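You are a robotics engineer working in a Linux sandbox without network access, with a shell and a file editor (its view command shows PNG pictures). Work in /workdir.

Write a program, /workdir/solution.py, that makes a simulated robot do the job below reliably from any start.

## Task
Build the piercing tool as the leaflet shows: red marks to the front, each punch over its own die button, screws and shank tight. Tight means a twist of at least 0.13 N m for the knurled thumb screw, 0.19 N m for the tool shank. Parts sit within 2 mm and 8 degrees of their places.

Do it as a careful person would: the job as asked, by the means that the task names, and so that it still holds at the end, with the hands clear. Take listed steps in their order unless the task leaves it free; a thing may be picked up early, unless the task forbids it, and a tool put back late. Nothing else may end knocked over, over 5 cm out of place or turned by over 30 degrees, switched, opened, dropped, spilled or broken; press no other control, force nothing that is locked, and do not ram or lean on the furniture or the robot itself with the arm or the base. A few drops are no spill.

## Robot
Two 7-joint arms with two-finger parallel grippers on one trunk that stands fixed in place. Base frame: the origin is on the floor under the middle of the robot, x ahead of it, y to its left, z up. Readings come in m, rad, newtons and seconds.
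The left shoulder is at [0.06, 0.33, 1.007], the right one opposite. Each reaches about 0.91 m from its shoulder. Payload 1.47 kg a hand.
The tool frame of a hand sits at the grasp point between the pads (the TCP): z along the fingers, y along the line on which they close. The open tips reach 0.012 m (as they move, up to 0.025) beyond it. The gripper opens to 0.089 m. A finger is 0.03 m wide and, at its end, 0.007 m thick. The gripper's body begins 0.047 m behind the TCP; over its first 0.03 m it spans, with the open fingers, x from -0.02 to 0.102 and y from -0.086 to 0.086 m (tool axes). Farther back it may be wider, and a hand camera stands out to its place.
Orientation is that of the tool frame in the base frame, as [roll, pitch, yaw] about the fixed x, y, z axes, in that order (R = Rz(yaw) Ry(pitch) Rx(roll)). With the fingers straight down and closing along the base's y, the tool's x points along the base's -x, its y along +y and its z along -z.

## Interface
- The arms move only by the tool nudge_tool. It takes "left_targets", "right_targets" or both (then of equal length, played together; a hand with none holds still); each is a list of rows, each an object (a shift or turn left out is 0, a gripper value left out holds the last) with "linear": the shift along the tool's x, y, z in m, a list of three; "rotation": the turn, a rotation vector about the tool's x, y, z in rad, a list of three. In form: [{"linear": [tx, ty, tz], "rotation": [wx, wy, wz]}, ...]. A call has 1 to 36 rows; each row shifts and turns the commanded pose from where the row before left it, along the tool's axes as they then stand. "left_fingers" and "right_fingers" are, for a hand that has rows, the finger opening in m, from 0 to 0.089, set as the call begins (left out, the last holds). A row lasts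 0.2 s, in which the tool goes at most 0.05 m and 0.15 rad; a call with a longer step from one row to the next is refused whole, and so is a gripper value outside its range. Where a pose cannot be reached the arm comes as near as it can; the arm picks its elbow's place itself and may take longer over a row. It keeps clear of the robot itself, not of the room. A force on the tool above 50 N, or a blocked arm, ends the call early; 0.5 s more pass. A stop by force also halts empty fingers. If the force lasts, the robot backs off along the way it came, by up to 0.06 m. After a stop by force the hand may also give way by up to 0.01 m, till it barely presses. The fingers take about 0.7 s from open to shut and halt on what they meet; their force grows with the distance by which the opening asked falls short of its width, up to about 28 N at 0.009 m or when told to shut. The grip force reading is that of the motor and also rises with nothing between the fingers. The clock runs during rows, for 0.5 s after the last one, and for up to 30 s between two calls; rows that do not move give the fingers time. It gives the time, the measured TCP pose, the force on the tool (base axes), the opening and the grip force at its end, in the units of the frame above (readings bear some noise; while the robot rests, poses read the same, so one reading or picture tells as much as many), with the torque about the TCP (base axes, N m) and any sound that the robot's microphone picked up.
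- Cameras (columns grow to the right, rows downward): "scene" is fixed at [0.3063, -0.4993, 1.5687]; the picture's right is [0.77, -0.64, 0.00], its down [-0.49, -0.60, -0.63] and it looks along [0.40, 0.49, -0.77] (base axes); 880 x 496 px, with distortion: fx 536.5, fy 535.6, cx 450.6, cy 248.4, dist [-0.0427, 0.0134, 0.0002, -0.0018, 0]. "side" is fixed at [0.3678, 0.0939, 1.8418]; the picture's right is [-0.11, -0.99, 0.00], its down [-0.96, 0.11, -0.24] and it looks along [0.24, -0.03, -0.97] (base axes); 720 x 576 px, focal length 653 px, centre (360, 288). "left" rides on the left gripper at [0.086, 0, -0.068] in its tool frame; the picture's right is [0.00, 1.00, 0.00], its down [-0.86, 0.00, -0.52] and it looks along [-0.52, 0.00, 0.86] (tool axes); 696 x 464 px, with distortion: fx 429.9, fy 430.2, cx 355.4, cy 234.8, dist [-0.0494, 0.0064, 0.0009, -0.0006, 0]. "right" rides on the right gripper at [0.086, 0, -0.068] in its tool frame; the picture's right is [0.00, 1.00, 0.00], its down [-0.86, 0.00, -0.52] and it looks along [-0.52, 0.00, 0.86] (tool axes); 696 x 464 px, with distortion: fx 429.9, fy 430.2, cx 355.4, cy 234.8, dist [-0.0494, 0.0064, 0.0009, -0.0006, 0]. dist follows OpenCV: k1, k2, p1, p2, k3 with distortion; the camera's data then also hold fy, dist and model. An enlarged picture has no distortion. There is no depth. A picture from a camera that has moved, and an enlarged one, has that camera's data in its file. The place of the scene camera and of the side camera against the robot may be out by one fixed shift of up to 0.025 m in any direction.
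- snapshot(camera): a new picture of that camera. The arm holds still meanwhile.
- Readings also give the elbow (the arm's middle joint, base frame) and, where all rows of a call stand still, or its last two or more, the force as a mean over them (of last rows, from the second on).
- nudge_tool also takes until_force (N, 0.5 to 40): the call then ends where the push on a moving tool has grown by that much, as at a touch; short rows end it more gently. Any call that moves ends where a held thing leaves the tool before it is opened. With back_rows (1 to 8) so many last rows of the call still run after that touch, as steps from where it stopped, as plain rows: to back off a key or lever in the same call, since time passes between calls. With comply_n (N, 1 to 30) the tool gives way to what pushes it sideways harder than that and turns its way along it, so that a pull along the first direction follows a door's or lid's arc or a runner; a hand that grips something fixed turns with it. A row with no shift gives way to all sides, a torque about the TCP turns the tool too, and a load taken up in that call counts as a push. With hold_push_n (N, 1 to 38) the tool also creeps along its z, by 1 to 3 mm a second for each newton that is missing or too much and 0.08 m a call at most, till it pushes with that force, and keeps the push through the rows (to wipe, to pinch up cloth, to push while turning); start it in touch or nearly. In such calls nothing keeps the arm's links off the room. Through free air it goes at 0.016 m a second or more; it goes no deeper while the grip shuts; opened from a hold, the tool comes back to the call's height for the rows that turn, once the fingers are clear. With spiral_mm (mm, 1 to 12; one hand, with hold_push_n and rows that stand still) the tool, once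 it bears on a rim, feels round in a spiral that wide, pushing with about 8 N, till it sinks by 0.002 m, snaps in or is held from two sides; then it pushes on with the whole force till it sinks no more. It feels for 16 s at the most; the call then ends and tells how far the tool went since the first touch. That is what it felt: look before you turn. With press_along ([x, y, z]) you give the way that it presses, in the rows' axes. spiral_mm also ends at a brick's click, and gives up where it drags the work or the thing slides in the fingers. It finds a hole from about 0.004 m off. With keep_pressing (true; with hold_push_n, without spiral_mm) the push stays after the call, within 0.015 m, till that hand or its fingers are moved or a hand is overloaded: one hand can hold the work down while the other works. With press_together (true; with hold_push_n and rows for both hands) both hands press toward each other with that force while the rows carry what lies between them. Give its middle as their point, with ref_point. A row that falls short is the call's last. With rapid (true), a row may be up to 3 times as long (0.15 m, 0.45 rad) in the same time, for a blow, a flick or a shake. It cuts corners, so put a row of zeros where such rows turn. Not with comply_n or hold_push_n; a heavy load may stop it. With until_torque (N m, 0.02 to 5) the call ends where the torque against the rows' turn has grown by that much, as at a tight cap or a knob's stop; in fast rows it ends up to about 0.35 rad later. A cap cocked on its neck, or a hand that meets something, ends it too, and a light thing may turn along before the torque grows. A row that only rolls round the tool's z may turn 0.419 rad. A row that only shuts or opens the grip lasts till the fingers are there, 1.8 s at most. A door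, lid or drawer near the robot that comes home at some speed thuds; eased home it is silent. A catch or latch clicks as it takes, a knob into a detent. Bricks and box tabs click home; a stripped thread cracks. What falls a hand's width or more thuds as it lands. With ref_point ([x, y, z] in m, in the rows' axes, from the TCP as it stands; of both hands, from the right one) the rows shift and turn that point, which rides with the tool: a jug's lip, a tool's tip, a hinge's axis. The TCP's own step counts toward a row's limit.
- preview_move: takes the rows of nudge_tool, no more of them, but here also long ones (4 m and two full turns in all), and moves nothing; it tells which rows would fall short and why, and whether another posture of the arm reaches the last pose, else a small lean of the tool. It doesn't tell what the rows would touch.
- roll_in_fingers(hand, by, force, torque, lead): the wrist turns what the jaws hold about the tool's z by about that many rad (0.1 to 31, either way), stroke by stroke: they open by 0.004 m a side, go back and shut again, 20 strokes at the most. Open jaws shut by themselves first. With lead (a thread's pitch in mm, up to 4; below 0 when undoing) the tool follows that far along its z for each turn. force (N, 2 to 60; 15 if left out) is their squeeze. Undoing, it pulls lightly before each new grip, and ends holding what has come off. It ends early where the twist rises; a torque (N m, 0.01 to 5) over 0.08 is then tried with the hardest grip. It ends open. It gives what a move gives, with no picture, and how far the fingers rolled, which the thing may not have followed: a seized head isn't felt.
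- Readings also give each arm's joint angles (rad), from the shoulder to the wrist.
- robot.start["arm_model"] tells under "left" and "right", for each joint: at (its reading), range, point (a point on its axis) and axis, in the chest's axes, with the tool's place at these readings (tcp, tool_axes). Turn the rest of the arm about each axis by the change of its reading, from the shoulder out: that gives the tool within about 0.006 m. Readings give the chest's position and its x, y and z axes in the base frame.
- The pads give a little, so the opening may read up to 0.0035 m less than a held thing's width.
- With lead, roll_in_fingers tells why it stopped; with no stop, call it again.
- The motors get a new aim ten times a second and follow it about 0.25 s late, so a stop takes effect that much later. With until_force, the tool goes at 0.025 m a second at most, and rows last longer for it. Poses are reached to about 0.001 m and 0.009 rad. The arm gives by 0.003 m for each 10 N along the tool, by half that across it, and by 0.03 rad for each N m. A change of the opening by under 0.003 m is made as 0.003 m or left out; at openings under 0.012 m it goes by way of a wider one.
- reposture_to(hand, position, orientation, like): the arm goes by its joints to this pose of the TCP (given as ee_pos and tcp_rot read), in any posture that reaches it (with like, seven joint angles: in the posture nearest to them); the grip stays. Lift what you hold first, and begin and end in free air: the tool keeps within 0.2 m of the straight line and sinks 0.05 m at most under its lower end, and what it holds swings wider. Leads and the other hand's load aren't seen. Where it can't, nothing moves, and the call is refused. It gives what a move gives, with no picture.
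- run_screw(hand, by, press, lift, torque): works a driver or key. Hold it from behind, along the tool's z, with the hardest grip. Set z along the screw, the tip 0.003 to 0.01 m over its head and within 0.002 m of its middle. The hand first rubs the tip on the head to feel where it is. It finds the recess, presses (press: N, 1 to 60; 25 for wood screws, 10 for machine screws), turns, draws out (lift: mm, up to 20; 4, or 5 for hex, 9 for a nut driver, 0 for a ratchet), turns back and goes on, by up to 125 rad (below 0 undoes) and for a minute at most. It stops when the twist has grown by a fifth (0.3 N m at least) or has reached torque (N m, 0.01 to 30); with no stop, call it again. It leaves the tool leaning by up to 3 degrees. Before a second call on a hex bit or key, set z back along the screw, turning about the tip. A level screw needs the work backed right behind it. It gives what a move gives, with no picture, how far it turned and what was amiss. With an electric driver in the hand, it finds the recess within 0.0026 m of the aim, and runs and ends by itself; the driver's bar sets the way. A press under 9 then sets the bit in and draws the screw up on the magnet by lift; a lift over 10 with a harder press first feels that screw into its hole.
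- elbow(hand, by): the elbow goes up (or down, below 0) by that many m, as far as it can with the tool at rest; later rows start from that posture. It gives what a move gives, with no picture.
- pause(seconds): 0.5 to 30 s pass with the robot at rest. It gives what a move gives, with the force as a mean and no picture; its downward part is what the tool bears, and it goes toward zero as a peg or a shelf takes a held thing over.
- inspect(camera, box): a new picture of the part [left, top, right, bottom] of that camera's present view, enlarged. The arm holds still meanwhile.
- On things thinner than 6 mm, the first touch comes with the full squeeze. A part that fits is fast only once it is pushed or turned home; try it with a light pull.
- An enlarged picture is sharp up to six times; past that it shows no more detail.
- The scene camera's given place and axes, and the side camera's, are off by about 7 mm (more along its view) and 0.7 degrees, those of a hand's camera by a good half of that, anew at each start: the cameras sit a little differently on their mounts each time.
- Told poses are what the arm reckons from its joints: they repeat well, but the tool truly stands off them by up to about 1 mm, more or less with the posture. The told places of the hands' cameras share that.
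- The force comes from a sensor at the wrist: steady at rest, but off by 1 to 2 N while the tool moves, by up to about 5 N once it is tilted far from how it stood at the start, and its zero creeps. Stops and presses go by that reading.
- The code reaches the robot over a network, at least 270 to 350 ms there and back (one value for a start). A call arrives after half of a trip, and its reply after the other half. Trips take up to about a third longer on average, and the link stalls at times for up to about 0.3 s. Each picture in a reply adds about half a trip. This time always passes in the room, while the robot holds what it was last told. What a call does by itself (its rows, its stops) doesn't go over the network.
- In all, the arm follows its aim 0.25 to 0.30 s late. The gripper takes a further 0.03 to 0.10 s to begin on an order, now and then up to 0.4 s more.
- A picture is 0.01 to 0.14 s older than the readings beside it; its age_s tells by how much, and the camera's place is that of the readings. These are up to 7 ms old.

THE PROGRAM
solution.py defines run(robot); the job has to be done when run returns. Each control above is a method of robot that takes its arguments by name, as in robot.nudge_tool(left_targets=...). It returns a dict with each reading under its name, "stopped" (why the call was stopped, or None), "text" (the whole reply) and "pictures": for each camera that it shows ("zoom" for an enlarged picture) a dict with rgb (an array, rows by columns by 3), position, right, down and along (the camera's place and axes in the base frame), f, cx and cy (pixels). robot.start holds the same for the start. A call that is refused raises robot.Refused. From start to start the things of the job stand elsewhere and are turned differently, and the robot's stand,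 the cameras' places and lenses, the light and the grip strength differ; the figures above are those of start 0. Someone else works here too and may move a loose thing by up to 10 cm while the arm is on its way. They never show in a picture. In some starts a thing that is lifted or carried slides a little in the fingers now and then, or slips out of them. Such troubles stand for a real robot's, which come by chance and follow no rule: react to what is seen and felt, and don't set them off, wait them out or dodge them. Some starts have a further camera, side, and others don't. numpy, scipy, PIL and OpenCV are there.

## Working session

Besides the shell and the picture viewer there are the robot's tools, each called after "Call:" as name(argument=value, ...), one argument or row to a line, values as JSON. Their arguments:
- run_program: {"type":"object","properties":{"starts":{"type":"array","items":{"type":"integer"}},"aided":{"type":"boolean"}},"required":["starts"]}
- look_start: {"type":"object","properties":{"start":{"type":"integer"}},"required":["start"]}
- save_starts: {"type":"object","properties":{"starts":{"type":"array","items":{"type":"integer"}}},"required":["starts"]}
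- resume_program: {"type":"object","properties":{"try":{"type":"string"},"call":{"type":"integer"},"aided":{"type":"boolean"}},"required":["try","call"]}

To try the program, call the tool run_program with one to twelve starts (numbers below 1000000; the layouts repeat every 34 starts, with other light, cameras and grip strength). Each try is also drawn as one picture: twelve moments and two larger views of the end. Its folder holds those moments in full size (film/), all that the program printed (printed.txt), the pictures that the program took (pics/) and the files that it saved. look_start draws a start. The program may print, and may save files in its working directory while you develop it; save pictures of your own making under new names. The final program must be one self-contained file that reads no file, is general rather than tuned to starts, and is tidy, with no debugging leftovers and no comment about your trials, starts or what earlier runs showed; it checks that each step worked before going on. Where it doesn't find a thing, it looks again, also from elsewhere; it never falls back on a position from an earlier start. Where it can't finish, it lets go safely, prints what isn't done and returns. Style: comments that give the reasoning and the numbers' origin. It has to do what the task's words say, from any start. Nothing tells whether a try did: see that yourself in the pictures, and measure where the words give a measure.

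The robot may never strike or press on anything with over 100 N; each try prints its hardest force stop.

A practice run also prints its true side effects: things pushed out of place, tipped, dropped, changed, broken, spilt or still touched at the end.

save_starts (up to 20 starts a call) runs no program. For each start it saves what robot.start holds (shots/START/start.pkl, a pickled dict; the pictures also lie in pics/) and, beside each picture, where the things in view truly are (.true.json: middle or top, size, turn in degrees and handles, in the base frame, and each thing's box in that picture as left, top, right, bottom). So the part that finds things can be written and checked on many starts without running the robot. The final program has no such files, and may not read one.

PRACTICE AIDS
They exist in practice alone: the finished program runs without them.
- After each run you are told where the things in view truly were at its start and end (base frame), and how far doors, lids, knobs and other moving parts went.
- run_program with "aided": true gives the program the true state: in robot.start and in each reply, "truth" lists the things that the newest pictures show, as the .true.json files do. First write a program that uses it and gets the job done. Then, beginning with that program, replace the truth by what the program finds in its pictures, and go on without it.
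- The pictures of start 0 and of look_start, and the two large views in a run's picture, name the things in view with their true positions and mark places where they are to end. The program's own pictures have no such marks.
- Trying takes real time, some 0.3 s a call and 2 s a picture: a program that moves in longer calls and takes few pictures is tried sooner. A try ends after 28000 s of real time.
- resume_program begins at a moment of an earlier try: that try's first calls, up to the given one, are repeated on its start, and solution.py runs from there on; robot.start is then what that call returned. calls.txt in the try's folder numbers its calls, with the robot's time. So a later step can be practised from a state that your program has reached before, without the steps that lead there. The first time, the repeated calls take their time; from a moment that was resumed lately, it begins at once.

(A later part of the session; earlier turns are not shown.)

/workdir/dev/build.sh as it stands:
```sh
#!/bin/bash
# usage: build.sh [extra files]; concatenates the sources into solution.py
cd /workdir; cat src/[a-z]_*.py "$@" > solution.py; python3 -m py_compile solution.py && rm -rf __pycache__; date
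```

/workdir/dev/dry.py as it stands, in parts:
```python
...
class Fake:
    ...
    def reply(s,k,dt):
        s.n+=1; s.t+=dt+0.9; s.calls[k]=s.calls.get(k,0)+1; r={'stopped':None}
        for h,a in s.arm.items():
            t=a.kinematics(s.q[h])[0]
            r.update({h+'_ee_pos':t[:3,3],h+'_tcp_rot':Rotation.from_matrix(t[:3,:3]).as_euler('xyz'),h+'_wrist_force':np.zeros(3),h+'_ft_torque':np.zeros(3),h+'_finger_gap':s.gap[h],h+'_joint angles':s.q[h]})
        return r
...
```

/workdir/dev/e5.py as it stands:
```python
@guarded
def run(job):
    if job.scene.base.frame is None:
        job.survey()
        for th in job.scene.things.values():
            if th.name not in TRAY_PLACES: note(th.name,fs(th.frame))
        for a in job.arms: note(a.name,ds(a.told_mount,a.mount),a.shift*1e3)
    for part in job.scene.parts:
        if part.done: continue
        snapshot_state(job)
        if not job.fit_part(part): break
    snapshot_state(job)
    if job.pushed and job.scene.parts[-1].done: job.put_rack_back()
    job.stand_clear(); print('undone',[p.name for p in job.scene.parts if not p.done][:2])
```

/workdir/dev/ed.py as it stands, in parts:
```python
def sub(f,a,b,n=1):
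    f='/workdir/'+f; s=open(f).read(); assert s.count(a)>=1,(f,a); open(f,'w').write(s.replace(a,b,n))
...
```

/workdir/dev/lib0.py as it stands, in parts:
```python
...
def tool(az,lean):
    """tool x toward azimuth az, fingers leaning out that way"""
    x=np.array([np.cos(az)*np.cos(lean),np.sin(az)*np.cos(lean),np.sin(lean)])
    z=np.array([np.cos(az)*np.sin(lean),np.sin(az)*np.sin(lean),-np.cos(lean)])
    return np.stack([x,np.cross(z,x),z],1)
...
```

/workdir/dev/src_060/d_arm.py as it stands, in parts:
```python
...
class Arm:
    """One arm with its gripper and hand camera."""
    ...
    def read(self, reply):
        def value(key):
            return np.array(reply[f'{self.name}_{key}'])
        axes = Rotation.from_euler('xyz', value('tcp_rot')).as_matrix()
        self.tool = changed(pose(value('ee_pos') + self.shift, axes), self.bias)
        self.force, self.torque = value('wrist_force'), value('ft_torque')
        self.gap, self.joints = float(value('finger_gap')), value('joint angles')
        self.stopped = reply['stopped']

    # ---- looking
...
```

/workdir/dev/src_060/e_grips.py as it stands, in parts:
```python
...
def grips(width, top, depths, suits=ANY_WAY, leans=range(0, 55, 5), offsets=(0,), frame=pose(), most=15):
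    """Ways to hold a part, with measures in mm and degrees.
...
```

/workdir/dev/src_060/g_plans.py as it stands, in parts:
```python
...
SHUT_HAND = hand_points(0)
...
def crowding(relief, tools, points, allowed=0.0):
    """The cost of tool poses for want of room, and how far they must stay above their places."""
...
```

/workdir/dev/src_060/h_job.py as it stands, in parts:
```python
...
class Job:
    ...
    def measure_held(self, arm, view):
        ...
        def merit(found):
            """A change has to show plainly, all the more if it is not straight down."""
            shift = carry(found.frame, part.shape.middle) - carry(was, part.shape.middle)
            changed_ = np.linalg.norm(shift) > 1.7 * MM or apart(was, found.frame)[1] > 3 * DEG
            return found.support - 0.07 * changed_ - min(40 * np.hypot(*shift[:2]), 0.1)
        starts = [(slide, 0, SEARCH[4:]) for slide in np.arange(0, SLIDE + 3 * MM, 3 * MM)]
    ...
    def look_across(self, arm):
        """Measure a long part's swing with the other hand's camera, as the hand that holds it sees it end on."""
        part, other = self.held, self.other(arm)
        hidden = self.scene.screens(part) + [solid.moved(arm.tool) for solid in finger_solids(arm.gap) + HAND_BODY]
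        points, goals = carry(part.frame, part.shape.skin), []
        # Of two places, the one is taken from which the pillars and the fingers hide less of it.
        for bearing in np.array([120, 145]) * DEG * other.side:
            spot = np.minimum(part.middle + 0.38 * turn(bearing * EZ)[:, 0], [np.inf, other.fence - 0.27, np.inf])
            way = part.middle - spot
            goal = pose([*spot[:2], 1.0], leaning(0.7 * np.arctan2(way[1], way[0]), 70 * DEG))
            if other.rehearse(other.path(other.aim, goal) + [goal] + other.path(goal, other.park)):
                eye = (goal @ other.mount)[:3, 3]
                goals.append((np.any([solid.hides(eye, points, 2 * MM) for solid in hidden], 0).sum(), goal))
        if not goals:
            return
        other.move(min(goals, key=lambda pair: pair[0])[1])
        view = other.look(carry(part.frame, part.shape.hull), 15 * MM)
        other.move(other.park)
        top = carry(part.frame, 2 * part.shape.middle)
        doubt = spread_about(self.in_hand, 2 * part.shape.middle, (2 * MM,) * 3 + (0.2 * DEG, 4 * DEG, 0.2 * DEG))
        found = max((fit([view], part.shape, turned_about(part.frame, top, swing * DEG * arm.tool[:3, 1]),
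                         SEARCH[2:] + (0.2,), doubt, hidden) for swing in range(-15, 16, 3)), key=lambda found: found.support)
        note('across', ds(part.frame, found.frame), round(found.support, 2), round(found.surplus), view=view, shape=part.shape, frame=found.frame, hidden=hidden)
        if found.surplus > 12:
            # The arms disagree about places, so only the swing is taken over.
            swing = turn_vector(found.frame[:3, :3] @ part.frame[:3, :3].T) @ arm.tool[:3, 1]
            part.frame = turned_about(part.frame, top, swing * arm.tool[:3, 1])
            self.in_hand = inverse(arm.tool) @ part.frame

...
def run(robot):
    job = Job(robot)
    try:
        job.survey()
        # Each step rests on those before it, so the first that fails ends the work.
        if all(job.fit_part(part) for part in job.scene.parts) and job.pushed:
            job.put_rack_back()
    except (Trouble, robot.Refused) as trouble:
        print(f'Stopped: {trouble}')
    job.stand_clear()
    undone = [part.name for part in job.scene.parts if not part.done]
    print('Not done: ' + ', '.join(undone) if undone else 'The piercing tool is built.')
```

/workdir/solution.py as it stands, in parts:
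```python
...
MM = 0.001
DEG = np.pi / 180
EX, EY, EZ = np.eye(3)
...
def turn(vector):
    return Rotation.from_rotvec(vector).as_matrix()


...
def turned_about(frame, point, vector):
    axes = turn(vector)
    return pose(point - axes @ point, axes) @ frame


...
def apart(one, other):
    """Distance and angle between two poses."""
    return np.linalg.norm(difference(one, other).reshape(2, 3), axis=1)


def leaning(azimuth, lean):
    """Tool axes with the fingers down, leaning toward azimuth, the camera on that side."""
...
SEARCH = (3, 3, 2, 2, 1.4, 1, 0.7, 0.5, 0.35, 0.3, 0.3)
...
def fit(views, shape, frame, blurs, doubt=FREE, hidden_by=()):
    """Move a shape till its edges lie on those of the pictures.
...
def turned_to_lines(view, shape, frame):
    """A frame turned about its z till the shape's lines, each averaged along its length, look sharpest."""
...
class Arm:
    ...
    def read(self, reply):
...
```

```bash
cd /workdir; cat src/f_scene.py; cat dev/h.py
```

```text
# ---------------------------------------------------------------- the scene
# Where a part is to be put: as in Part, and with no guide for a bare spot.
Place = namedtuple('Place', 'frame guide entry drop')
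Match = namedtuple('Match', 'score frame')
# A plate may lean on a rail with a long side or with one end; its top is about 10 mm over its origin.
LEANS = [turned_about(pose(), EZ * 10 * MM, lean * DEG) for lean in (0 * EX, 22 * EX, -22 * EX, 11 * EY, -11 * EY)]
# The table's front edge is this far before the base's middle.
FRONT_EDGE = 0.225
# What lies against a wall may seem to be in it, by less than one of these shifts.
NUDGES = pose(3 * MM * np.array([EX, -EX, EY, -EY]))
# The doubt about what stands flat on the table.
ON_TABLE = (0.01, 0.01, 1e-5, 1e-5, 1e-5, 0.1)


class Scene:
    """What is known of the table and of the things on it."""

    def __init__(self):
        self.parts = leaflet_steps()
        fixtures = [Thing(*named) for named in (('base', BASE), ('tray', TRAY), ('stand', STAND), ('leaflet', LEAFLET))]
        # The rack lies loose on the table; its seat is where it is first found.
        self.rack = Part('rack', RACK, rail_grips(), (), None, 0, 0)
        self.things = {thing.name: thing for thing in fixtures + [self.rack] + self.parts}
        self.base = self.things['base']
        # Till the base has told the table's height, the usual one of a bench serves.
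        self.table = 0.74

    def solids(self, *without):
        return [solid for thing in self.things.values() if thing not in without for solid in thing.solids]

    def screens(self, *without):
        """What blocks the view: the solids, a little lower, so that parts flush with them still show."""
        return [Solid(solid.frame, solid.half - EZ * 1.5 * MM, solid.round) for solid in self.solids(*without)]

    def relief(self, *without):
        return Relief(self.solids(*without), self.table)

    def skyline(self, *without):
        """The relief to travel over, as if the tallest loose thing could be anywhere."""
        # That is a spring on the tray; before the survey, reckon with the pillars' height.
        known = self.things['tray'].frame is not None
        floor = TRAY_HEIGHT + 56 if known else BASE_HEIGHT + PILLAR_HEIGHT
        return Relief(self.solids(*without), self.table + floor * MM)

    def is_on_table(self, point):
        """Whether a point is over the table and before the leaflet."""
        ahead, left = point[:2] - self.base.frame[:2, 3]
        leaflet = self.things['leaflet']
        return ahead > -FRONT_EDGE and left < FENCE and all(
            solid.distance(point) > 15 * MM for solid in leaflet.solids)

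    def seat_of(self, part):
        """Where a part belongs, going by the thing that it is lined up with."""
        guide = self.things[part.guide]
        frame = guide.frame @ (part.seat if guide is self.base else inverse(guide.seat) @ part.seat)
        return Place(frame, guide, part.entry, part.drop)

    def tray_place(self, part):
        tray, place = self.things['tray'], TRAY_PLACES[part.name]
        return Place(tray.frame @ at_mm(*place), tray, -place[2] * MM, -place[2] * MM / 2)

    def places(self, part):
        """Its seat, and its place on the tray if it has one."""
        on_tray = not part.is_plate and self.things['tray'].frame is not None
        return [self.seat_of(part)] + ([self.tray_place(part)] if on_tray else [])

    def is_seated(self, part):
        """Whether a part's frame is at its seat, or down the thread from there, as nearly as pictures can tell."""
        step = difference(self.seat_of(part).frame, part.frame)
        return (np.hypot(*step[:2]) < 3 * MM and -part.thread - 3 * MM < step[2] < 3 * MM
                and tilt_of(part.frame) < 4 * DEG and abs(wrap(step[5], 2 * np.pi / part.turns)) < 15 * DEG)

    def settled(self, part, frame):
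        """A small part's pose, with what a picture tells poorly taken from the hole or the ground that bears it."""
        for place in self.places(part):
            x, y, z = carry(inverse(place.frame), carry(frame, part.shape.middle)) - part.shape.middle
            if np.hypot(x, y) < 3 * MM and z < place.entry - 3 * MM and tilt_of(frame) < 8 * DEG:
                return place.frame @ pose([x, y, max(z, -part.thread)])
        # Of two ends that are alike, the one toward the robot serves as the top.
        if part.reversible and frame[0, 2] > 0 and tilt_of(frame) > 30 * DEG:
            frame = turned_about(frame, carry(frame, part.shape.middle), np.pi * frame[:3, 1])
        rise = self.relief(part).rise(NUDGES @ frame, part.shape.skin, 0).min()
        return shifted(frame, EZ * rise * (abs(rise) < 2.5 * MM))

    def candidates(self, views, plans, shape, doubt, hidden_by=(), guesses=(), starts=(pose(),)):
        """Poses of a shape that the pictures bear out, the best first, each with its likeness."""
        yaws = np.arange(-180, 0 if shape.mark is None else 180, 4)
        guesses = [*guesses] + [frame for plan in plans for frame in matches([plan], shape, yaws, 3)]
        frames = [fit(views, shape, frame @ start, SEARCH, doubt, hidden_by).frame
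                  for frame, start in product(guesses, starts)]
        return sorted((Match(likeness(views, shape, frame, hidden_by), frame) for frame in frames),
                      key=lambda match: -match.score)

    def find_base(self, views):
        for lift in (0, -0.03, 0.03):
            plan = Plan(views, self.table + BASE_HEIGHT * MM + lift)
            score, frame = self.candidates(views, [plan], BASE, LEVEL)[0]
            if score > 0.5:
                self.base.frame = frame
                return True
        return False

    def find_plates(self, views):
        """Give each loose plate the place that suits it best, and no place to two things."""
        plates = [part for part in self.parts if part.is_plate and not part.seated]
        # Their tops are about 13 mm above the table, or 27 mm on the rails.
        plans = [Plan(views, self.table + height * MM) for height in (13, 27)]
        found = [(score, frame, plate) for plate in plates for score, frame in
                 self.candidates(views, plans, plate.shape, (0.01,) * 3 + (0.3, 0.15, 0.1), starts=LEANS)]
        for score, frame, plate in sorted(found, key=lambda match: -match[0]):
            others = [part.frame for part in self.parts if part.frame is not None and part not in plates]
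            if plate in plates and score > 0.35 and all(apart(frame, other)[0] > 30 * MM for other in others):
                plate.frame = frame
                plates.remove(plate)

    def find_rack(self, views):
        """Plates may hide most of the rack; at first, the packing plate waits on its front end."""
        guess, packing = self.rack.frame, self.things['packing plate'].frame
        if guess is None and packing is not None:
            guess = on_floor(packing, self.table) @ at_mm(y=128)
        plates = [solid for part in self.parts for solid in part.solids]
        self.rack.frame = self.candidates(views, [Plan(views, self.table + 6 * MM)], RACK, ON_TABLE, plates,
                                          [guess] * (guess is not None), [at_mm(x) for x in (0, -5, 5)])[0].frame

    def find_tray(self, views):
        """Find the tray, and with it the small parts that still wait on it."""
        tray = self.things['tray']
        plan = Plan(views, self.table + TRAY_HEIGHT * MM)
        score, frame = self.candidates(views, [plan], TRAY, ON_TABLE)[0]
        if score < 0.5:
            return

        def springs_show(way):
            tops = carry(way, np.array([np.add(place, (10, 0, 54)) * MM for name, place in TRAY_PLACES.items()
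                                        if 'spring' in name]))
            return sum((hues(view.colours(tops))[:, WARM] * view.sees(tops)).sum() for view in views)
        # Its outline is the same both ways round; the yellow springs tell the rear.
        tray.frame = max((frame, frame @ at_mm(yaw=np.pi)),
                         key=springs_show if tray.frame is None else lambda way: -apart(way, tray.frame)[1])
        for part in self.parts:
            if part.on_tray:
                part.frame = self.tray_place(part).frame

    def find_fixtures(self, views):
        """Find the things that the hands only have to keep clear of."""
        backing = self.things['backing plate']
        if backing.frame is not None:
            under = on_floor(backing.frame, self.table)
            self.things['stand'].frame = fit(views, STAND, under, SEARCH, np.divide(ON_TABLE, 3), backing.solids).frame
        feet = matches([Plan(views, self.table + 6 * MM)], LEAFLET, np.arange(-130, -50, 1.5), 5)
        self.things['leaflet'].frame = next((foot for foot in feet if foot[0, 3] > self.base.frame[0, 3]), None)

    def expected(self, part):
        """Poses that a part may well have: where it was, in its seat or stuck on the way in, or on the tray."""
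        frames = [shifted(place.frame, EZ * height) for place in self.places(part)
                  for height in np.arange(-part.thread, place.entry + MM, 5 * MM)]
        return frames + [part.frame] * (part.frame is not None)

    def rate(self, views, part, guesses, blurs, leaning_=False):
        """Fit a part from each guess. Returns scores and poses, the best first.

        What floats, or is sunk in other things, scores less, unless the part is expected there.
        So does what is partly out of the pictures, or where the part was felt for in vain.
        """
        relief, hidden, expected = self.relief(part), self.screens(part), np.array(self.expected(part))
        doubt = (8 * MM,) * 3 + (0.2,) * 3 if part.is_plate or leaning_ else (5 * MM, 5 * MM, 1.5 * MM, 0.05, 0.05, 0.2)
        rated = []
        for guess in guesses:
            frame = fit(views, part.shape, guess, blurs, spread_about(guess, part.shape.middle, doubt), hidden).frame
            rises = relief.rise(NUDGES @ frame, part.shape.skin, 0)
            amiss = abs(rises).min()
            if leaning_:
                # It may be in a hole, which the relief does not have; with more freedom, more is asked of it.
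                amiss = max(-rises.max(), 0) + 4.5 * MM
            elif tilt_of(frame) < 15 * DEG and np.linalg.norm(expected[:, :3, 3] - frame[:3, 3], axis=1).min() < 4 * MM:
                amiss = 0
            score = likeness(views, part.shape, frame, hidden, lenience=0.5 if part.is_plate else 0.15)
            score *= min(1, 0.15 + np.mean([view.sees(carry(frame, part.shape.face)) for view in views]))
            ghosts = sum(np.linalg.norm(carry(frame, part.shape.middle) - spot) < 10 * MM for spot in part.ghosts)
            rated.append(Match(score - np.clip(50 * amiss - 0.15, 0, 0.35) - 0.12 * ghosts, frame))
        return sorted(rated, key=lambda match: -match.score)

    def suspects(self, view, part):
        """Where one wide picture suggests that a moved or fallen part may be, the likeliest first."""
        guesses, relief = [], self.relief(part)
        if part.is_plate:
            # On the table, on rails, on the base or across the pins.
            for height in (13, 27, 40, 60):
                found = matches([Plan([view], self.table + height * MM)], part.shape, np.arange(0, 360, 4), 3)
                guesses += [frame @ lean for frame, lean in product(found, LEANS)]
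        else:
            for tilt in (part.lies, 0 if part.stands else 180):
                # Its plainest outline is that of its body or head: the sides if it lies, else the top.
                posture, lying = part.posture(tilt), tilt == part.lies
                heights = carry(posture, part.shape.solids[0].surface(np.inf))[:, 2]
                level = heights.mean() if lying else heights.max()
                guesses += matches([Plan([view], level, relief, self.solids(part))], part.shape,
                                   np.arange(0, 360, 7.5 if lying else 90), 40, shifted(posture, -EZ * level))
        guesses = [frame for frame in guesses if self.is_on_table(carry(frame, part.shape.middle))]
        spots = []
        for score, frame in self.rate([view], part, guesses + self.expected(part), SEARCH):
            middle = carry(frame, part.shape.middle)
            if score > 0.25 and all(np.linalg.norm(middle - spot) > 25 * MM for spot in spots):
                spots.append(middle)
                yield frame

    def identify(self, views, part, suspect):
        """The score and the pose of a part at or near a suspect in close views, however it lies or stands."""
        middle = carry(suspect, part.shape.middle)
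        guesses = [suspect] + [frame for frame in self.expected(part) if apart(frame, suspect)[0] < 20 * MM]
        if part.is_plate:
            guesses += [suspect @ lean for lean in LEANS[1:]]
        else:
            ground = carry(suspect, part.shape.skin)[:, 2].min()
            plans = [Plan([view], ground + 8 * MM, None, self.screens(part), middle[:2]) for view in views]
            for tilt, roll in part.rests:
                yaws = np.arange(0, 360, 6) if tilt % 180 else np.arange(0, 360 / part.turns, 12)
                guesses += matches(plans, part.shape, yaws, 3, shifted(part.posture(tilt, roll), -EZ * 8 * MM))
        return self.rate(views, part, guesses, SEARCH[2:] if part.is_plate else REFINE)[0]

    def identify_leaning(self, views, part, suspect):
        """The same for a small part that leans on something or is jammed in a hole; this takes several views."""
        middle, guesses = carry(suspect, part.shape.middle), []
        for lift in (-8 * MM, 0, 8 * MM):
            plans = [Plan([view], middle[2] + lift, None, self.screens(part), middle[:2]) for view in views]
            for tilt in (15, 35, 55, 73, 107, 125, 145, 165)[:4 if part.reversible else 8]:
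                posture = pose(axes=turn(tilt * DEG * EY)) @ pose(-part.shape.middle)
                guesses += matches(plans, part.shape, np.arange(0, 360, 10), 2, posture)
        guesses = [frame @ at_mm(yaw=roll * DEG) for _, frame in self.rate(views, part, guesses, SEARCH[4:], True)[:3]
                   for roll in np.arange(0, 360 / part.turns, 30)]
        return self.rate(views, part, guesses, REFINE, True)[0]


# ---- development harness
import pickle,time,base64,zlib,traceback
np.set_printoptions(precision=2,suppress=True,linewidth=200)
def fs(f): return 'None' if f is None else '%s yaw %.2f tilt %.2f'%(np.round(f[:3,3]*1e3,1),yaw_of(f)/DEG,tilt_of(f)/DEG)
def ds(a,b):
    d=difference(a,b); return '%s %s'%(np.round(d[:3]*1e3,2),np.round(d[3:]/DEG,2))
def desc(c,part):
    if c is None: return 'none'
    g=c.tool; take=part.frame@g; push=isinstance(c,Push); goal=c.end if push else c.place.frame; put=shifted(take,c.way[-1]) if push else goal@g; w=0 if push else c.width
    return ('FETCH ' if isinstance(c,Fetch) else '')+'%s %.1f %s az%.0f l%.0f at %s w%.0f d%.1f spare %.0f %.0f tw %.0f %.0f to %s y%.0f'%('PUSH' if push else '',c.cost,c.arm.name[0],np.arctan2(g[0,1],-g[1,1])/DEG,np.arcsin(np.clip(g[2,0],-1,1))/DEG,np.round((g@[0,0,tip_reach(w),1])[:3]*1e3).astype(int),w*1e3,0 if push else c.drop*1e3,c.arm.spare_reach(take)*1e3,c.arm.spare_reach(put)*1e3,c.arm.twist(take)/DEG,c.arm.twist(put)/DEG,np.round(goal[:3,3]*1e3).astype(int),wrap(yaw_of(goal)/DEG+90,360))
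class Proxy:
    def __init__(s,robot,n=0): s.r=robot; s.n=n; s.start=robot.start; s.Refused=robot.Refused; s.last=robot.start; s.truth={}
    def __getattr__(s,k):
        f=getattr(s.r,k)
        def call(**kw):
            s.n+=1; r=f(**kw); s.last=r
            h=kw.get('hand') or ('left' if 'left_targets' in kw else 'right' if 'right_targets' in kw else None)
            if h:
                t=' | '.join(l for l in r['text'].split('\n') if not l.startswith(('left_','right_','time','chest','truth')) and 'joints allow' not in l)[:260]
                print(s.n,r['time'],k[:5],h[0],len(kw.get(h+'_targets',[])),{a:b for a,b in kw.items() if not a.endswith('targets') and a not in('position','orientation','like','hand')},np.round(np.array(r[h+'_ee_pos'])*1e3,1),np.array(r[h+'_joint angles']),'F',np.array(r[h+'_wrist_force']),'T',np.array(r[h+'_ft_torque']),'gap',r[h+'_finger_gap'],t,file=TRACE,flush=True)
            for t in r.get('truth') or []: s.truth[t['name']]=t
            return r
        return call
DEV={}; TRACE=open('trace.txt','w')
LOG=open('log.txt','w')
def note(*a,view=None,shape=None,frame=None,hidden=()):
    r=DEV['r']; print(r.n,*a,file=LOG,flush=True)
    if view is not None:
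        im=view.rgb[...,::-1].astype(np.uint8).copy()
        if shape is not None:
            pts,ac,f,w,_=measure_edges(view,shape,frame,0.3*MM,list(hidden)+view.fingers)
            for p,ww in zip(view.project(pts),w):
                cv2.circle(im,(int(p[0]*16),int(p[1]*16)),16,(0,int(255*min(1,ww*2)),int(255*max(0,1-ww*2))),-1,cv2.LINE_AA,4)
        cv2.putText(im,'%d %s'%(r.n,a[0]),(4,18),0,0.6,(0,255,255),2)
        cv2.imwrite('n%04d_%s.jpg'%(r.n,a[0].split()[0]),im)
def snapshot_state(job):
    st={'things':{n:{k:v for k,v in vars(t).items() if k not in ('shape','grips','side_grips','thread','name','seat','guide','entry','drop','turns','twist','leading','stands','rests','reversible','lies','play','is_punch')} for n,t in job.scene.things.items()},
        'scene':{k:v for k,v in vars(job.scene).items() if k not in('things','parts','base','rack')},
        'arms':[{k:v for k,v in vars(a).items() if k not in('robot','wide_view')} for a in job.arms],
        'pics':[{'f':a.wide_view.focal[0],'fy':a.wide_view.focal[1],'cx':a.wide_view.centre[0]+.5,'cy':a.wide_view.centre[1]+.5,'dist':a.wide_view.lens} for a in job.arms],
        'rack_seat':job.scene.rack.seat,'job':{k:v for k,v in vars(job).items() if k not in('robot','scene','arms','left','right','held','arm') and not callable(v)},'arm':job.arm.name,
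        'held':job.held and job.held.name,'n':job.robot.n}
    pickle.dump(st,open('state_%04d.pkl'%job.robot.n,'wb'))
def make_job(robot):
    if 'STATE' not in globals():
        DEV['r']=Proxy(robot); return Job(DEV['r'])
    st=pickle.loads(zlib.decompress(base64.b64decode(STATE))); r=DEV['r']=Proxy(robot,st['n'])
    job=Job.__new__(Job); job.robot=r; job.scene=Scene(); vars(job.scene).update(st['scene']); vars(job).update(st['job'])
    for n,d in st['things'].items(): vars(job.scene.things[n]).update({k:v for k,v in d.items() if k not in ("rests","stands")})
    job.arms=[]; job.pushed=st['job'].get('pushed',False); job.scene.rack.seat=st.get('rack_seat',job.scene.rack.frame)
    for d,p in zip(st['arms'],st['pics']):
        a=Arm.__new__(Arm); a.bias=np.zeros(6); a.shift=np.zeros(3); a.load=None; a.offsets={}; a.tried=[]; vars(a).update(d); a.robot=r; p['rgb']=np.zeros((a.size[1],a.size[0],3)); a.wide_view=View(p,a.tool,a.mount,a.gap); job.arms.append(a)
    job.arms.sort(key=lambda a:a.side); job.right,job.left=job.arms
    for a in job.arms:
        if 'fence' not in vars(a): a.fence=0.55
    job.arm=job.left if st.get('arm')=='left' else job.right; job.troubles=0; job.held=job.scene.things.get(st['held']); return job
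_look=globals().get("_look",Arm.look)
VIEWS=[]
def look(self,*a,**k):
    v=_look(self,*a,**k)
    VIEWS.append(dict(n=self.robot.n,arm=self.name,tool=v.tool,mount=self.mount.copy(),told=self.told_mount,gap=v.gap,in_hand=DEV['job'].in_hand if 'job' in DEV else None,held=DEV['job'].held and DEV['job'].held.name,focal=v.focal,centre=v.centre,lens=v.lens,
        things={n:None if t.frame is None else t.frame.copy() for n,t in DEV['job'].scene.things.items()} if 'job' in DEV else None))
    return v
Arm.look=look
def guarded(body):
    def run(robot):
        job=DEV['job']=make_job(robot)
        try: body(job)
        except Exception: note(traceback.format_exc()); print(traceback.format_exc()[-600:])
        pickle.dump(VIEWS,open('views.pkl','wb')); note('END')
    return run
CHAOS={'arm':False,'rng':np.random.default_rng(1)}
_follow=globals().get("_follow",Arm.follow)
def follow(self,poses,fingers=None,**o):
    if CHAOS['arm'] and self.load and len(poses)>4 and not o and CHAOS['rng'].random()<(0.8 if len(poses)>11 else 1):
        CHAOS['arm']=False; k=int(CHAOS['rng'].integers(1,len(poses)-2)); load=self.load
        _follow(self,poses[:k]); self.load=None
        _follow(self,poses[k:k+2],fingers=max(load+8*MM,0.013)); note('DROP at',k,len(poses),fs(self.tool))
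        self.load=load; return _follow(self,[self.aim],fingers=0)
    return _follow(self,poses,fingers,**o)
Arm.follow=follow
def truth_note(job,name):
    t=job.robot.truth.get(name.replace('left ','').replace('right ','')) or job.robot.truth.get(name)
    note('truth',name,t and (t['centre'],t['yaw'],t['tilt']))
_find=globals().get("_find",Job.find)
def find(self,part):
    try: _find(self,part)
    finally:
        key=part.name.replace('left ','').replace('right ','')
        note('  truth',[(np.round(np.array(t['centre'])*1e3,1).tolist(),t['yaw'],t['tilt']) for n,t in self.robot.truth.items() if key in n],'mid',None if part.frame is None else np.round(part.middle*1e3,1),None if part.frame is None else part.frame[:3,2])
Job.find=find
```

```bash
cd /workdir; python3 - <<'EOF'
exec(open('dev/ed.py').read())
s=open('src/a_geometry.py').read()
doc='''"""Build the piercing tool as the leaflet shows it.

Both hand cameras map the table and are calibrated on the tool's base. Things are found
by fitting the edges of their known shapes to the pictures. Then, part by part in the
leaflet's order, the program
  - chooses an arm and a grip that has room at both ends, with a push or a new grip on
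    the way if there is none,
  - measures the part in the hand and its place in one picture, and lowers it by feel,
  - checks that it sits right, squares it up if it has play, and tightens it if it has a thread.
A part that has been moved, has slipped or has fallen is looked for and taken up anew.

Lengths are in m and angles in rad, unless mm or degrees are named.
"""
'''
if not s.startswith('"""'): open('src/a_geometry.py','w').write(doc+s)
sub('src/h_job.py',"""    except (Trouble, robot.Refused) as trouble:
        print(f'Stopped: {trouble}')
""","""    except Exception as trouble:
        # Whatever the cause, nothing is to stay in the hands.
        print(f'Stopped: {trouble}')
""")
EOF
cat > dev/final.sh <<'EOF'
#!/bin/bash
# the clean build: the sources without their log lines
cd /workdir; cat src/[a-z]_*.py | grep -vE "^ *(for view in views: )?note\(" > solution.py; python3 -m py_compile solution.py && rm -rf __pycache__; md5sum solution.py; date
EOF
chmod +x dev/final.sh; dev/final.sh; grep -n "note" solution.py; python3 -m pyflakes solution.py 2>&1 | head; awk 'length>120{print FILENAME": "FNR": "length": "$0}' solution.py; wc solution.py
```

```text
95cd71c466f0b7284e8a0227ae5b0635  solution.py
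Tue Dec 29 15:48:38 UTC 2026
python3.13: No module named pyflakes
solution.py: 1218: 121:         Part('punch holder', HOLDER, plate_grips(46, 12, (13, 10)) + grips(10, 34, (20, 16)), (0, 0, 56), 'base', 44, 3),
solution.py: 1476: 122: ATTITUDES = np.array([turn(heading * DEG * EZ) @ turn(slant * DEG * EX) @ leaning(0., lean * DEG) for heading, slant, lean
solution.py: 1694: 128:         turning = np.where(frames[:, 2, :3] @ self.part.frame[2, :3] > 0.99, 0, np.where(abs(frames[:, 2, 2]) < 0.3, 5, np.inf))
solution.py: 1716: 124:         costs[:, chosen] += np.maximum(*[crowding(relief, tools[chosen], SHUT_HAND)[0] for relief in (self.relief, around)])
solution.py: 2081: 122:         found = max((fit([view], part.shape, start, blurs + (0.2,), doubt, hidden) for start, blurs in starts), key=merit)
solution.py: 2166: 126:                          SEARCH[2:] + (0.2,), doubt, hidden) for swing in range(-15, 16, 3)), key=lambda found: found.support)
solution.py: 2254: 126:         frame = turned_to_lines(view, part.shape, max(fits, key=lambda found: found.support + 0.1 * (found is fits[0])).frame)
  2440  17705 135030 solution.py
```

```bash
cd /workdir; python3 - <<'EOF'
exec(open('dev/ed.py').read())
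sub('src/e_grips.py',"""+ grips(10, 34, (20, 16)), (0, 0, 56), 'base', 44, 3),""","""+ grips(10, 34, (20, 16)),
             (0, 0, 56), 'base', 44, 3),""")
sub('src/g_plans.py',"""ATTITUDES = np.array([turn(heading * DEG * EZ) @ turn(slant * DEG * EX) @ leaning(0., lean * DEG) for heading, slant, lean
                      in product(range(0, 360, 12), (0, -11, 11, -22, 22), (-30, -15, 0, 10, 20, 30, 40, 50, 58))])""",
"""ATTITUDES = np.array([turn(heading * DEG * EZ) @ turn(slant * DEG * EX) @ leaning(0., lean * DEG)
                      for heading in range(0, 360, 12) for slant in (0, -11, 11, -22, 22)
                      for lean in (-30, -15, 0, 10, 20, 30, 40, 50, 58)])""")
sub('src/g_plans.py',"""        turning = np.where(frames[:, 2, :3] @ self.part.frame[2, :3] > 0.99, 0, np.where(abs(frames[:, 2, 2]) < 0.3, 5, np.inf))
""","""        as_it_lies, on_its_side = frames[:, 2, :3] @ self.part.frame[2, :3] > 0.99, abs(frames[:, 2, 2]) < 0.3
        turning = np.select([as_it_lies, on_its_side], [0, 5], np.inf)
""")
sub('src/g_plans.py',"""        costs[:, chosen] += np.maximum(*[crowding(relief, tools[chosen], SHUT_HAND)[0] for relief in (self.relief, around)])
""","""        costs[:, chosen] += np.maximum(*[crowding(relief, tools[chosen], SHUT_HAND)[0]
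                                         for relief in (self.relief, around)])
""")
sub('src/h_job.py',"""        found = max((fit([view], part.shape, start, blurs + (0.2,), doubt, hidden) for start, blurs in starts), key=merit)
""","""        fits = [fit([view], part.shape, start, blurs + (0.2,), doubt, hidden) for start, blurs in starts]
        found = max(fits, key=merit)
""")
sub('src/h_job.py',"""        found = max((fit([view], part.shape, turned_about(part.frame, top, swing * DEG * arm.tool[:3, 1]),
                         SEARCH[2:] + (0.2,), doubt, hidden) for swing in range(-15, 16, 3)), key=lambda found: found.support)
""","""        fits = [fit([view], part.shape, turned_about(part.frame, top, swing * DEG * arm.tool[:3, 1]),
                    SEARCH[2:] + (0.2,), doubt, hidden) for swing in range(-15, 16, 3)]
        found = max(fits, key=lambda found: found.support)
""")
sub('src/h_job.py',"""        frame = turned_to_lines(view, part.shape, max(fits, key=lambda found: found.support + 0.1 * (found is fits[0])).frame)
""","""        best = max(fits, key=lambda found: found.support + 0.1 * (found is fits[0]))
        frame = turned_to_lines(view, part.shape, best.frame)
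""")
sub('src/h_job.py',"""            changed_ = np.linalg.norm(shift) > 1.7 * MM or apart(was, found.frame)[1] > 3 * DEG
            return found.support - 0.07 * changed_ -""","""            has_moved = np.linalg.norm(shift) > 1.7 * MM or apart(was, found.frame)[1] > 3 * DEG
            return found.support - 0.07 * has_moved -""")
EOF
dev/final.sh; awk 'length>120{print FNR": "length}' solution.py
cat > dev/lint.py <<'EOF'
import ast,collections,builtins
src=open('/workdir/solution.py').read(); t=ast.parse(src)
loads=collections.Counter(n.id for n in ast.walk(t) if isinstance(n,ast.Name) and isinstance(n.ctx,ast.Load))
attrs=collections.Counter(n.attr for n in ast.walk(t) if isinstance(n,ast.Attribute) and isinstance(n.ctx,ast.Load))
defined=set(dir(builtins))
for n in ast.walk(t):
    if isinstance(n,ast.Name) and isinstance(n.ctx,ast.Store): defined.add(n.id)
    if isinstance(n,(ast.FunctionDef,ast.ClassDef)): defined.add(n.name)
    if isinstance(n,ast.arg): defined.add(n.arg)
    if isinstance(n,ast.ExceptHandler) and n.name: defined.add(n.name)
    if isinstance(n,ast.alias): defined.add(n.asname or n.name)
print('undefined',[k for k in loads if k not in defined])
for n in t.body:
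    names=[a.asname or a.name for a in n.names] if isinstance(n,(ast.Import,ast.ImportFrom)) else [n.name] if isinstance(n,(ast.FunctionDef,ast.ClassDef)) else [x.id for x in ast.walk(n) if isinstance(x,ast.Name) and isinstance(x.ctx,ast.Store)]
    for k in names:
        if not loads[k]: print('unused global',k)
for c in t.body:
    if isinstance(c,ast.ClassDef):
        for f in c.body:
            if isinstance(f,ast.FunctionDef) and not attrs[f.name] and not f.name.startswith('__'): print('unused method',f.name)
for n in ast.walk(t):
    if isinstance(n,ast.Attribute) and isinstance(n.ctx,ast.Store) and not attrs[n.attr]: print('unused attr',n.attr,n.lineno)
    if isinstance(n,ast.FunctionDef):
        L={x.id for x in ast.walk(n) if isinstance(x,ast.Name) and isinstance(x.ctx,ast.Load)}
        S={x.id for x in ast.walk(n) if isinstance(x,ast.Name) and isinstance(x.ctx,ast.Store)}|{a.arg for a in ast.walk(n) if isinstance(a,ast.arg)}
        u=S-L-{'_','self'}
        if u: print('unused local',n.name,u)
EOF
python3 dev/lint.py; grep -n "open(\|truth\|start 0\|trial" solution.py
```

```text
1a83dc832477956f1e81b92c29ec077d  solution.py
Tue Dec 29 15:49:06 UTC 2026
undefined []
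unused attr torque 842
```

```bash
cd /workdir; python3 - <<'EOF'
exec(open('dev/ed.py').read())
sub('src/d_arm.py',"""        self.force, self.torque = value('wrist_force'), value('ft_torque')
        self.gap, self.joints = float(value('finger_gap')), value('joint angles')
        self.stopped = reply['stopped']
""","""        self.gap, self.joints = float(value('finger_gap')), value('joint angles')
        self.force, self.stopped = value('wrist_force'), reply['stopped']
""")
open('dev/h.py','a').write('''_read=globals().get("_read",Arm.read)
def read(self,reply):
    _read(self,reply); self.torque=np.array(reply[self.name+'_ft_torque'])
Arm.read=read
''')
EOF
dev/build.sh dev/h.py dev/e5.py; OMP_NUM_THREADS=1 python3 dev/dry.py 9 8 | grep -E "done|FAILED|centre|TROUBLE|Error|Traceback" | cut -c1-110; dev/final.sh; python3 dev/lint.py; cp -r src dev/src_061; cp solution.py dev/final_061.py
```

```text
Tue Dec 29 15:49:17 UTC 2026
9 done t 1070 {'x': 2, 'reposture': 3, 'nudge': 409, 'elbow': 15} ymax [-0.13 -0.16] [] cpu 21
    centre 0.6 right az160 l5
8 done t 1143 {'x': 2, 'reposture': 4, 'nudge': 406, 'elbow': 16} ymax [-0.24 -0.2 ] [] cpu 21
    centre 0.5 left az40 l5
2663c5f2ebfa0732ccf0e7d23d5e88cc  solution.py
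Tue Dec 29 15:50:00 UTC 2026
undefined []
```

Call:
run_program(
  starts=[17,18],
)

```text
start 17: the program ran to its end; ended at 2103 s after 1024 calls; force stops 0; side effects: none; picture: runs/061_start17/film.png
truly, at the start (base frame, m): packing plate middle [0.542, 0.326, 0.761], turned -89.0 degrees; die plate middle [0.626, 0.397, 0.759], turned -95.0 degrees; stripper plate middle [0.661, 0.26, 0.757], turned 168.0 degrees; punch holder middle [0.788, 0.153, 0.757], turned -90.0 degrees; backing plate middle [0.544, 0.09, 0.762], turned -86.0 degrees; round die button middle [0.611, -0.097, 0.77], turned -105.0 degrees; round punch middle [0.668, -0.112, 0.772], turned -105.0 degrees; square die button middle [0.598, -0.145, 0.77], turned -105.0 degrees; square punch middle [0.655, -0.161, 0.772], turned -105.0 degrees; oblong die button middle [0.585, -0.193, 0.77], turned -105.0 degrees; oblong punch middle [0.642, -0.209, 0.772], turned -105.0 degrees; triangular die button middle [0.572, -0.241, 0.77], turned -105.0 degrees; triangular punch middle [0.628, -0.257, 0.772], turned -105.0 degrees; dowel pin middle [0.721, -0.127, 0.769], turned -105.0 degrees; die spring middle [0.779, -0.143, 0.792], turned -105.0 degrees; dowel pin middle [0.708, -0.175, 0.769], turned -105.0 degrees
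truly, at the end (base frame, m): packing plate middle [0.711, 0.03, 0.765], turned -90.0 degrees; die plate middle [0.711, 0.03, 0.774], turned -90.0 degrees; stripper plate middle [0.712, 0.029, 0.787], turned -90.0 degrees; punch holder middle [0.711, 0.03, 0.835], turned -90.0 degrees; backing plate middle [0.711, 0.03, 0.842], turned -90.0 degrees; round die button middle [0.712, 0.073, 0.774], turned -89.0 degrees; round punch middle [0.711, 0.073, 0.812], turned -91.0 degrees; square die button middle [0.712, 0.05, 0.774], turned -91.0 degrees; square punch middle [0.711, 0.05, 0.812], turned -90.0 degrees; oblong die button middle [0.712, 0.01, 0.774], turned -90.0 degrees; oblong punch middle [0.711, 0.009, 0.812], turned -89.0 degrees; triangular die button middle [0.712, -0.013, 0.774], turned -91.0 degrees; triangular punch middle [0.711, -0.013, 0.812], turned -90.0 degrees; dowel pin middle [0.692, 0.061, 0.774], turned -79.0 degrees; die spring middle [0.711, 0.109, 0.79], turned -33.0 degrees; dowel pin middle [0.73, -0.019, 0.774], turned -79.0 degrees
left thumb screw: it does not get tight
right thumb screw: it slipped out of the fingers
punch holder: it has moved in the fingers
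The piercing tool is built.

start 18: the program ran to its end; ended at 1878 s after 887 calls; force stops 0; side effects: none; picture: runs/061_start18/film.png
truly, at the start (base frame, m): packing plate middle [0.561, 0.23, 0.761], turned -90.0 degrees; die plate middle [0.719, 0.092, 0.754], turned 100.0 degrees; stripper plate middle [0.692, 0.263, 0.763], turned -47.0 degrees; punch holder middle [0.828, 0.127, 0.768], turned 76.0 degrees; backing plate middle [0.559, 0.058, 0.762], turned -89.0 degrees; round die button middle [0.606, -0.31, 0.77], turned -98.0 degrees; round punch middle [0.665, -0.318, 0.772], turned -98.0 degrees; square die button middle [0.599, -0.36, 0.77], turned -98.0 degrees; square punch middle [0.658, -0.368, 0.772], turned -98.0 degrees; oblong die button middle [0.592, -0.409, 0.77], turned -98.0 degrees; oblong punch middle [0.651, -0.417, 0.772], turned -98.0 degrees; triangular die button middle [0.585, -0.459, 0.77], turned -98.0 degrees; triangular punch middle [0.644, -0.467, 0.772], turned -98.0 degrees; dowel pin middle [0.719, -0.326, 0.769], turned -98.0 degrees; die spring middle [0.779, -0.335, 0.792], turned -98.0 degrees; dowel pin middle [0.712, -0.376, 0.769], turned -98.0 degrees
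truly, at the end (base frame, m): packing plate middle [0.711, -0.07, 0.765], turned -90.0 degrees; die plate middle [0.711, -0.069, 0.774], turned -90.0 degrees; stripper plate middle [0.711, -0.07, 0.787], turned -90.0 degrees; punch holder middle [0.711, -0.07, 0.835], turned -90.0 degrees; backing plate middle [0.711, -0.07, 0.842], turned -90.0 degrees; round die button middle [0.712, -0.026, 0.774], turned -90.0 degrees; round punch middle [0.711, -0.027, 0.812], turned -75.0 degrees; square die button middle [0.712, -0.05, 0.774], turned -90.0 degrees; square punch middle [0.711, -0.05, 0.812], turned -91.0 degrees; oblong die button middle [0.712, -0.089, 0.774], turned -91.0 degrees; oblong punch middle [0.711, -0.09, 0.812], turned -90.0 degrees; triangular die button middle [0.713, -0.113, 0.774], turned -92.0 degrees; triangular punch middle [0.711, -0.113, 0.812], turned -90.0 degrees; dowel pin middle [0.692, -0.039, 0.774], turned -91.0 degrees; die spring middle [0.711, 0.007, 0.79], turned -105.0 degrees; dowel pin middle [0.73, -0.119, 0.774], turned -146.0 degrees
square punch: it has not gone right down
The piercing tool is built.
```

```bash
cd /workdir; R=runs/061_start17; ls $R | head; wc -l $R/calls.txt; sed -n 300,312p $R/calls.txt | cut -c1-260; grep -n -i "torque" $R/calls.txt | cut -c1-200 | head -5
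```

```text
calls.txt
film
film.png
pics
printed.txt
solution.py
1024 runs/061_start17/calls.txt
300 649.3 s inspect
301 655.5 s nudge_tool
302 656.8 s nudge_tool
303 659.1 s nudge_tool
304 659.5 s inspect
305 665.3 s nudge_tool
306 669.5 s nudge_tool
307 669.8 s inspect
308 671.5 s nudge_tool
309 673.7 s nudge_tool
310 674.0 s inspect
311 676.2 s nudge_tool
312 677.5 s nudge_tool
```

View /workdir/runs/061_start17/film.png

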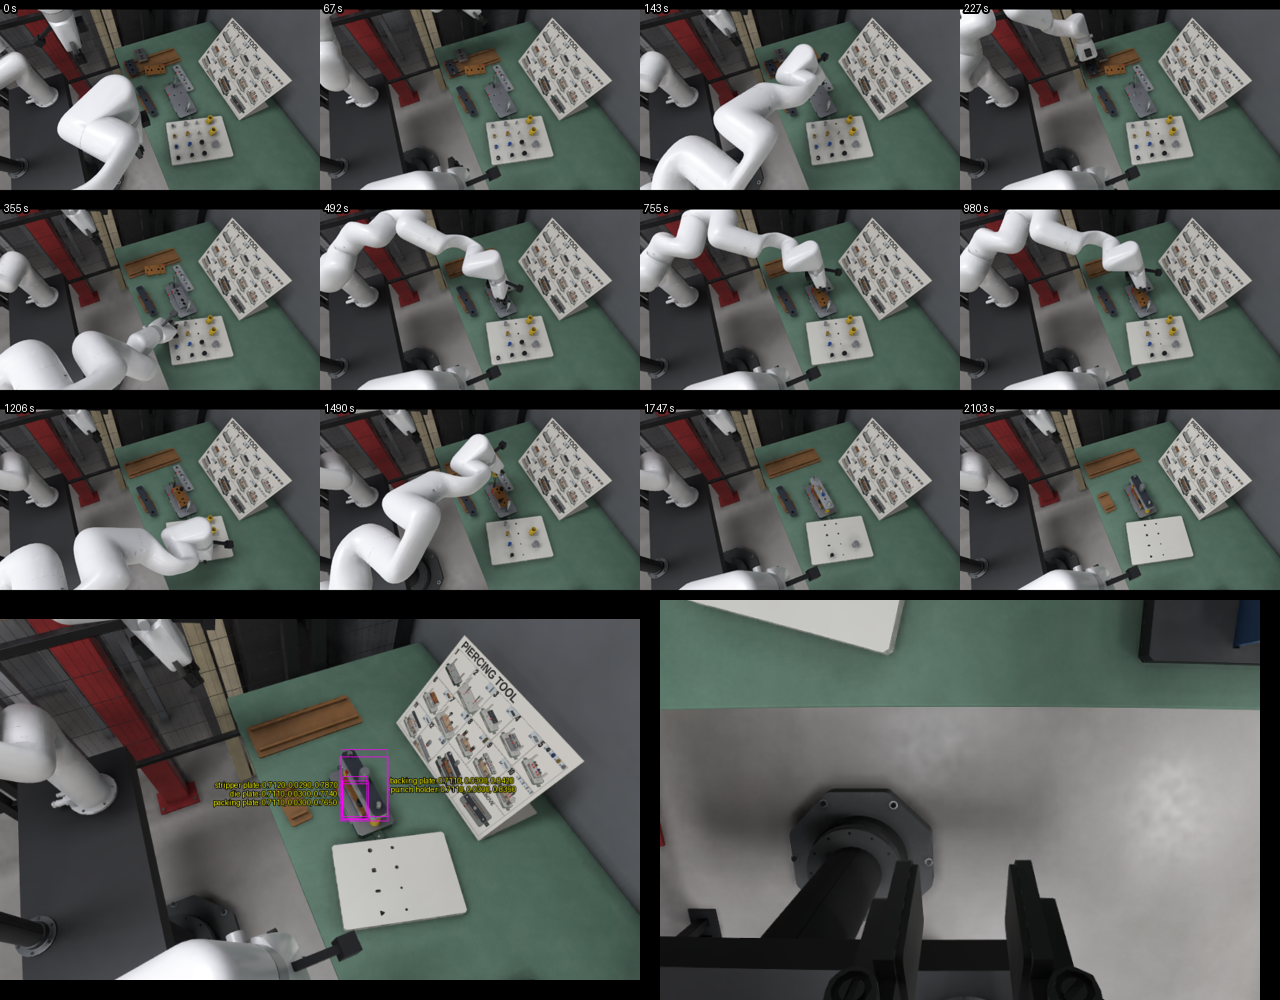

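```bash
cd /workdir; dev/build.sh dev/h.py dev/e5.py
```

```text
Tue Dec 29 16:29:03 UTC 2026
```

Call:
run_program(
  starts=[17],
  aided=true,
)

```text
start 17: the program ran to its end; ended at 1819 s after 831 calls; force stops 0; side effects: none; picture: runs/062_start17/film.png
truly, at the start (base frame, m): packing plate middle [0.542, 0.326, 0.761], turned -89.0 degrees; die plate middle [0.626, 0.397, 0.759], turned -95.0 degrees; stripper plate middle [0.661, 0.26, 0.757], turned 168.0 degrees; punch holder middle [0.788, 0.153, 0.757], turned -90.0 degrees; backing plate middle [0.544, 0.09, 0.762], turned -86.0 degrees; round die button middle [0.611, -0.097, 0.77], turned -105.0 degrees; round punch middle [0.668, -0.112, 0.772], turned -105.0 degrees; square die button middle [0.598, -0.145, 0.77], turned -105.0 degrees; square punch middle [0.655, -0.161, 0.772], turned -105.0 degrees; oblong die button middle [0.585, -0.193, 0.77], turned -105.0 degrees; oblong punch middle [0.642, -0.209, 0.772], turned -105.0 degrees; triangular die button middle [0.572, -0.241, 0.77], turned -105.0 degrees; triangular punch middle [0.628, -0.257, 0.772], turned -105.0 degrees; dowel pin middle [0.721, -0.127, 0.769], turned -105.0 degrees; die spring middle [0.779, -0.143, 0.792], turned -105.0 degrees; dowel pin middle [0.708, -0.175, 0.769], turned -105.0 degrees
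truly, at the end (base frame, m): packing plate middle [0.711, 0.03, 0.765], turned -90.0 degrees; die plate middle [0.711, 0.03, 0.774], turned -90.0 degrees; stripper plate middle [0.712, 0.03, 0.787], turned -90.0 degrees; punch holder middle [0.711, 0.03, 0.835], turned -90.0 degrees; backing plate middle [0.711, 0.03, 0.842], turned -90.0 degrees; round die button middle [0.713, 0.072, 0.774], turned -88.0 degrees; round punch middle [0.711, 0.073, 0.812], turned -90.0 degrees; square die button middle [0.712, 0.049, 0.774], turned -90.0 degrees; square punch middle [0.712, 0.05, 0.812], turned -90.0 degrees; oblong die button middle [0.712, 0.009, 0.774], turned -94.0 degrees; oblong punch middle [0.711, 0.01, 0.812], turned -90.0 degrees; triangular die button middle [0.712, -0.014, 0.774], turned -90.0 degrees; triangular punch middle [0.711, -0.013, 0.812], turned -90.0 degrees; dowel pin middle [0.692, 0.061, 0.774], turned -87.0 degrees; die spring middle [0.712, 0.109, 0.79], turned -82.0 degrees; dowel pin middle [0.73, -0.019, 0.774], turned -101.0 degrees
die plate: it has moved in the fingers
undone []
```

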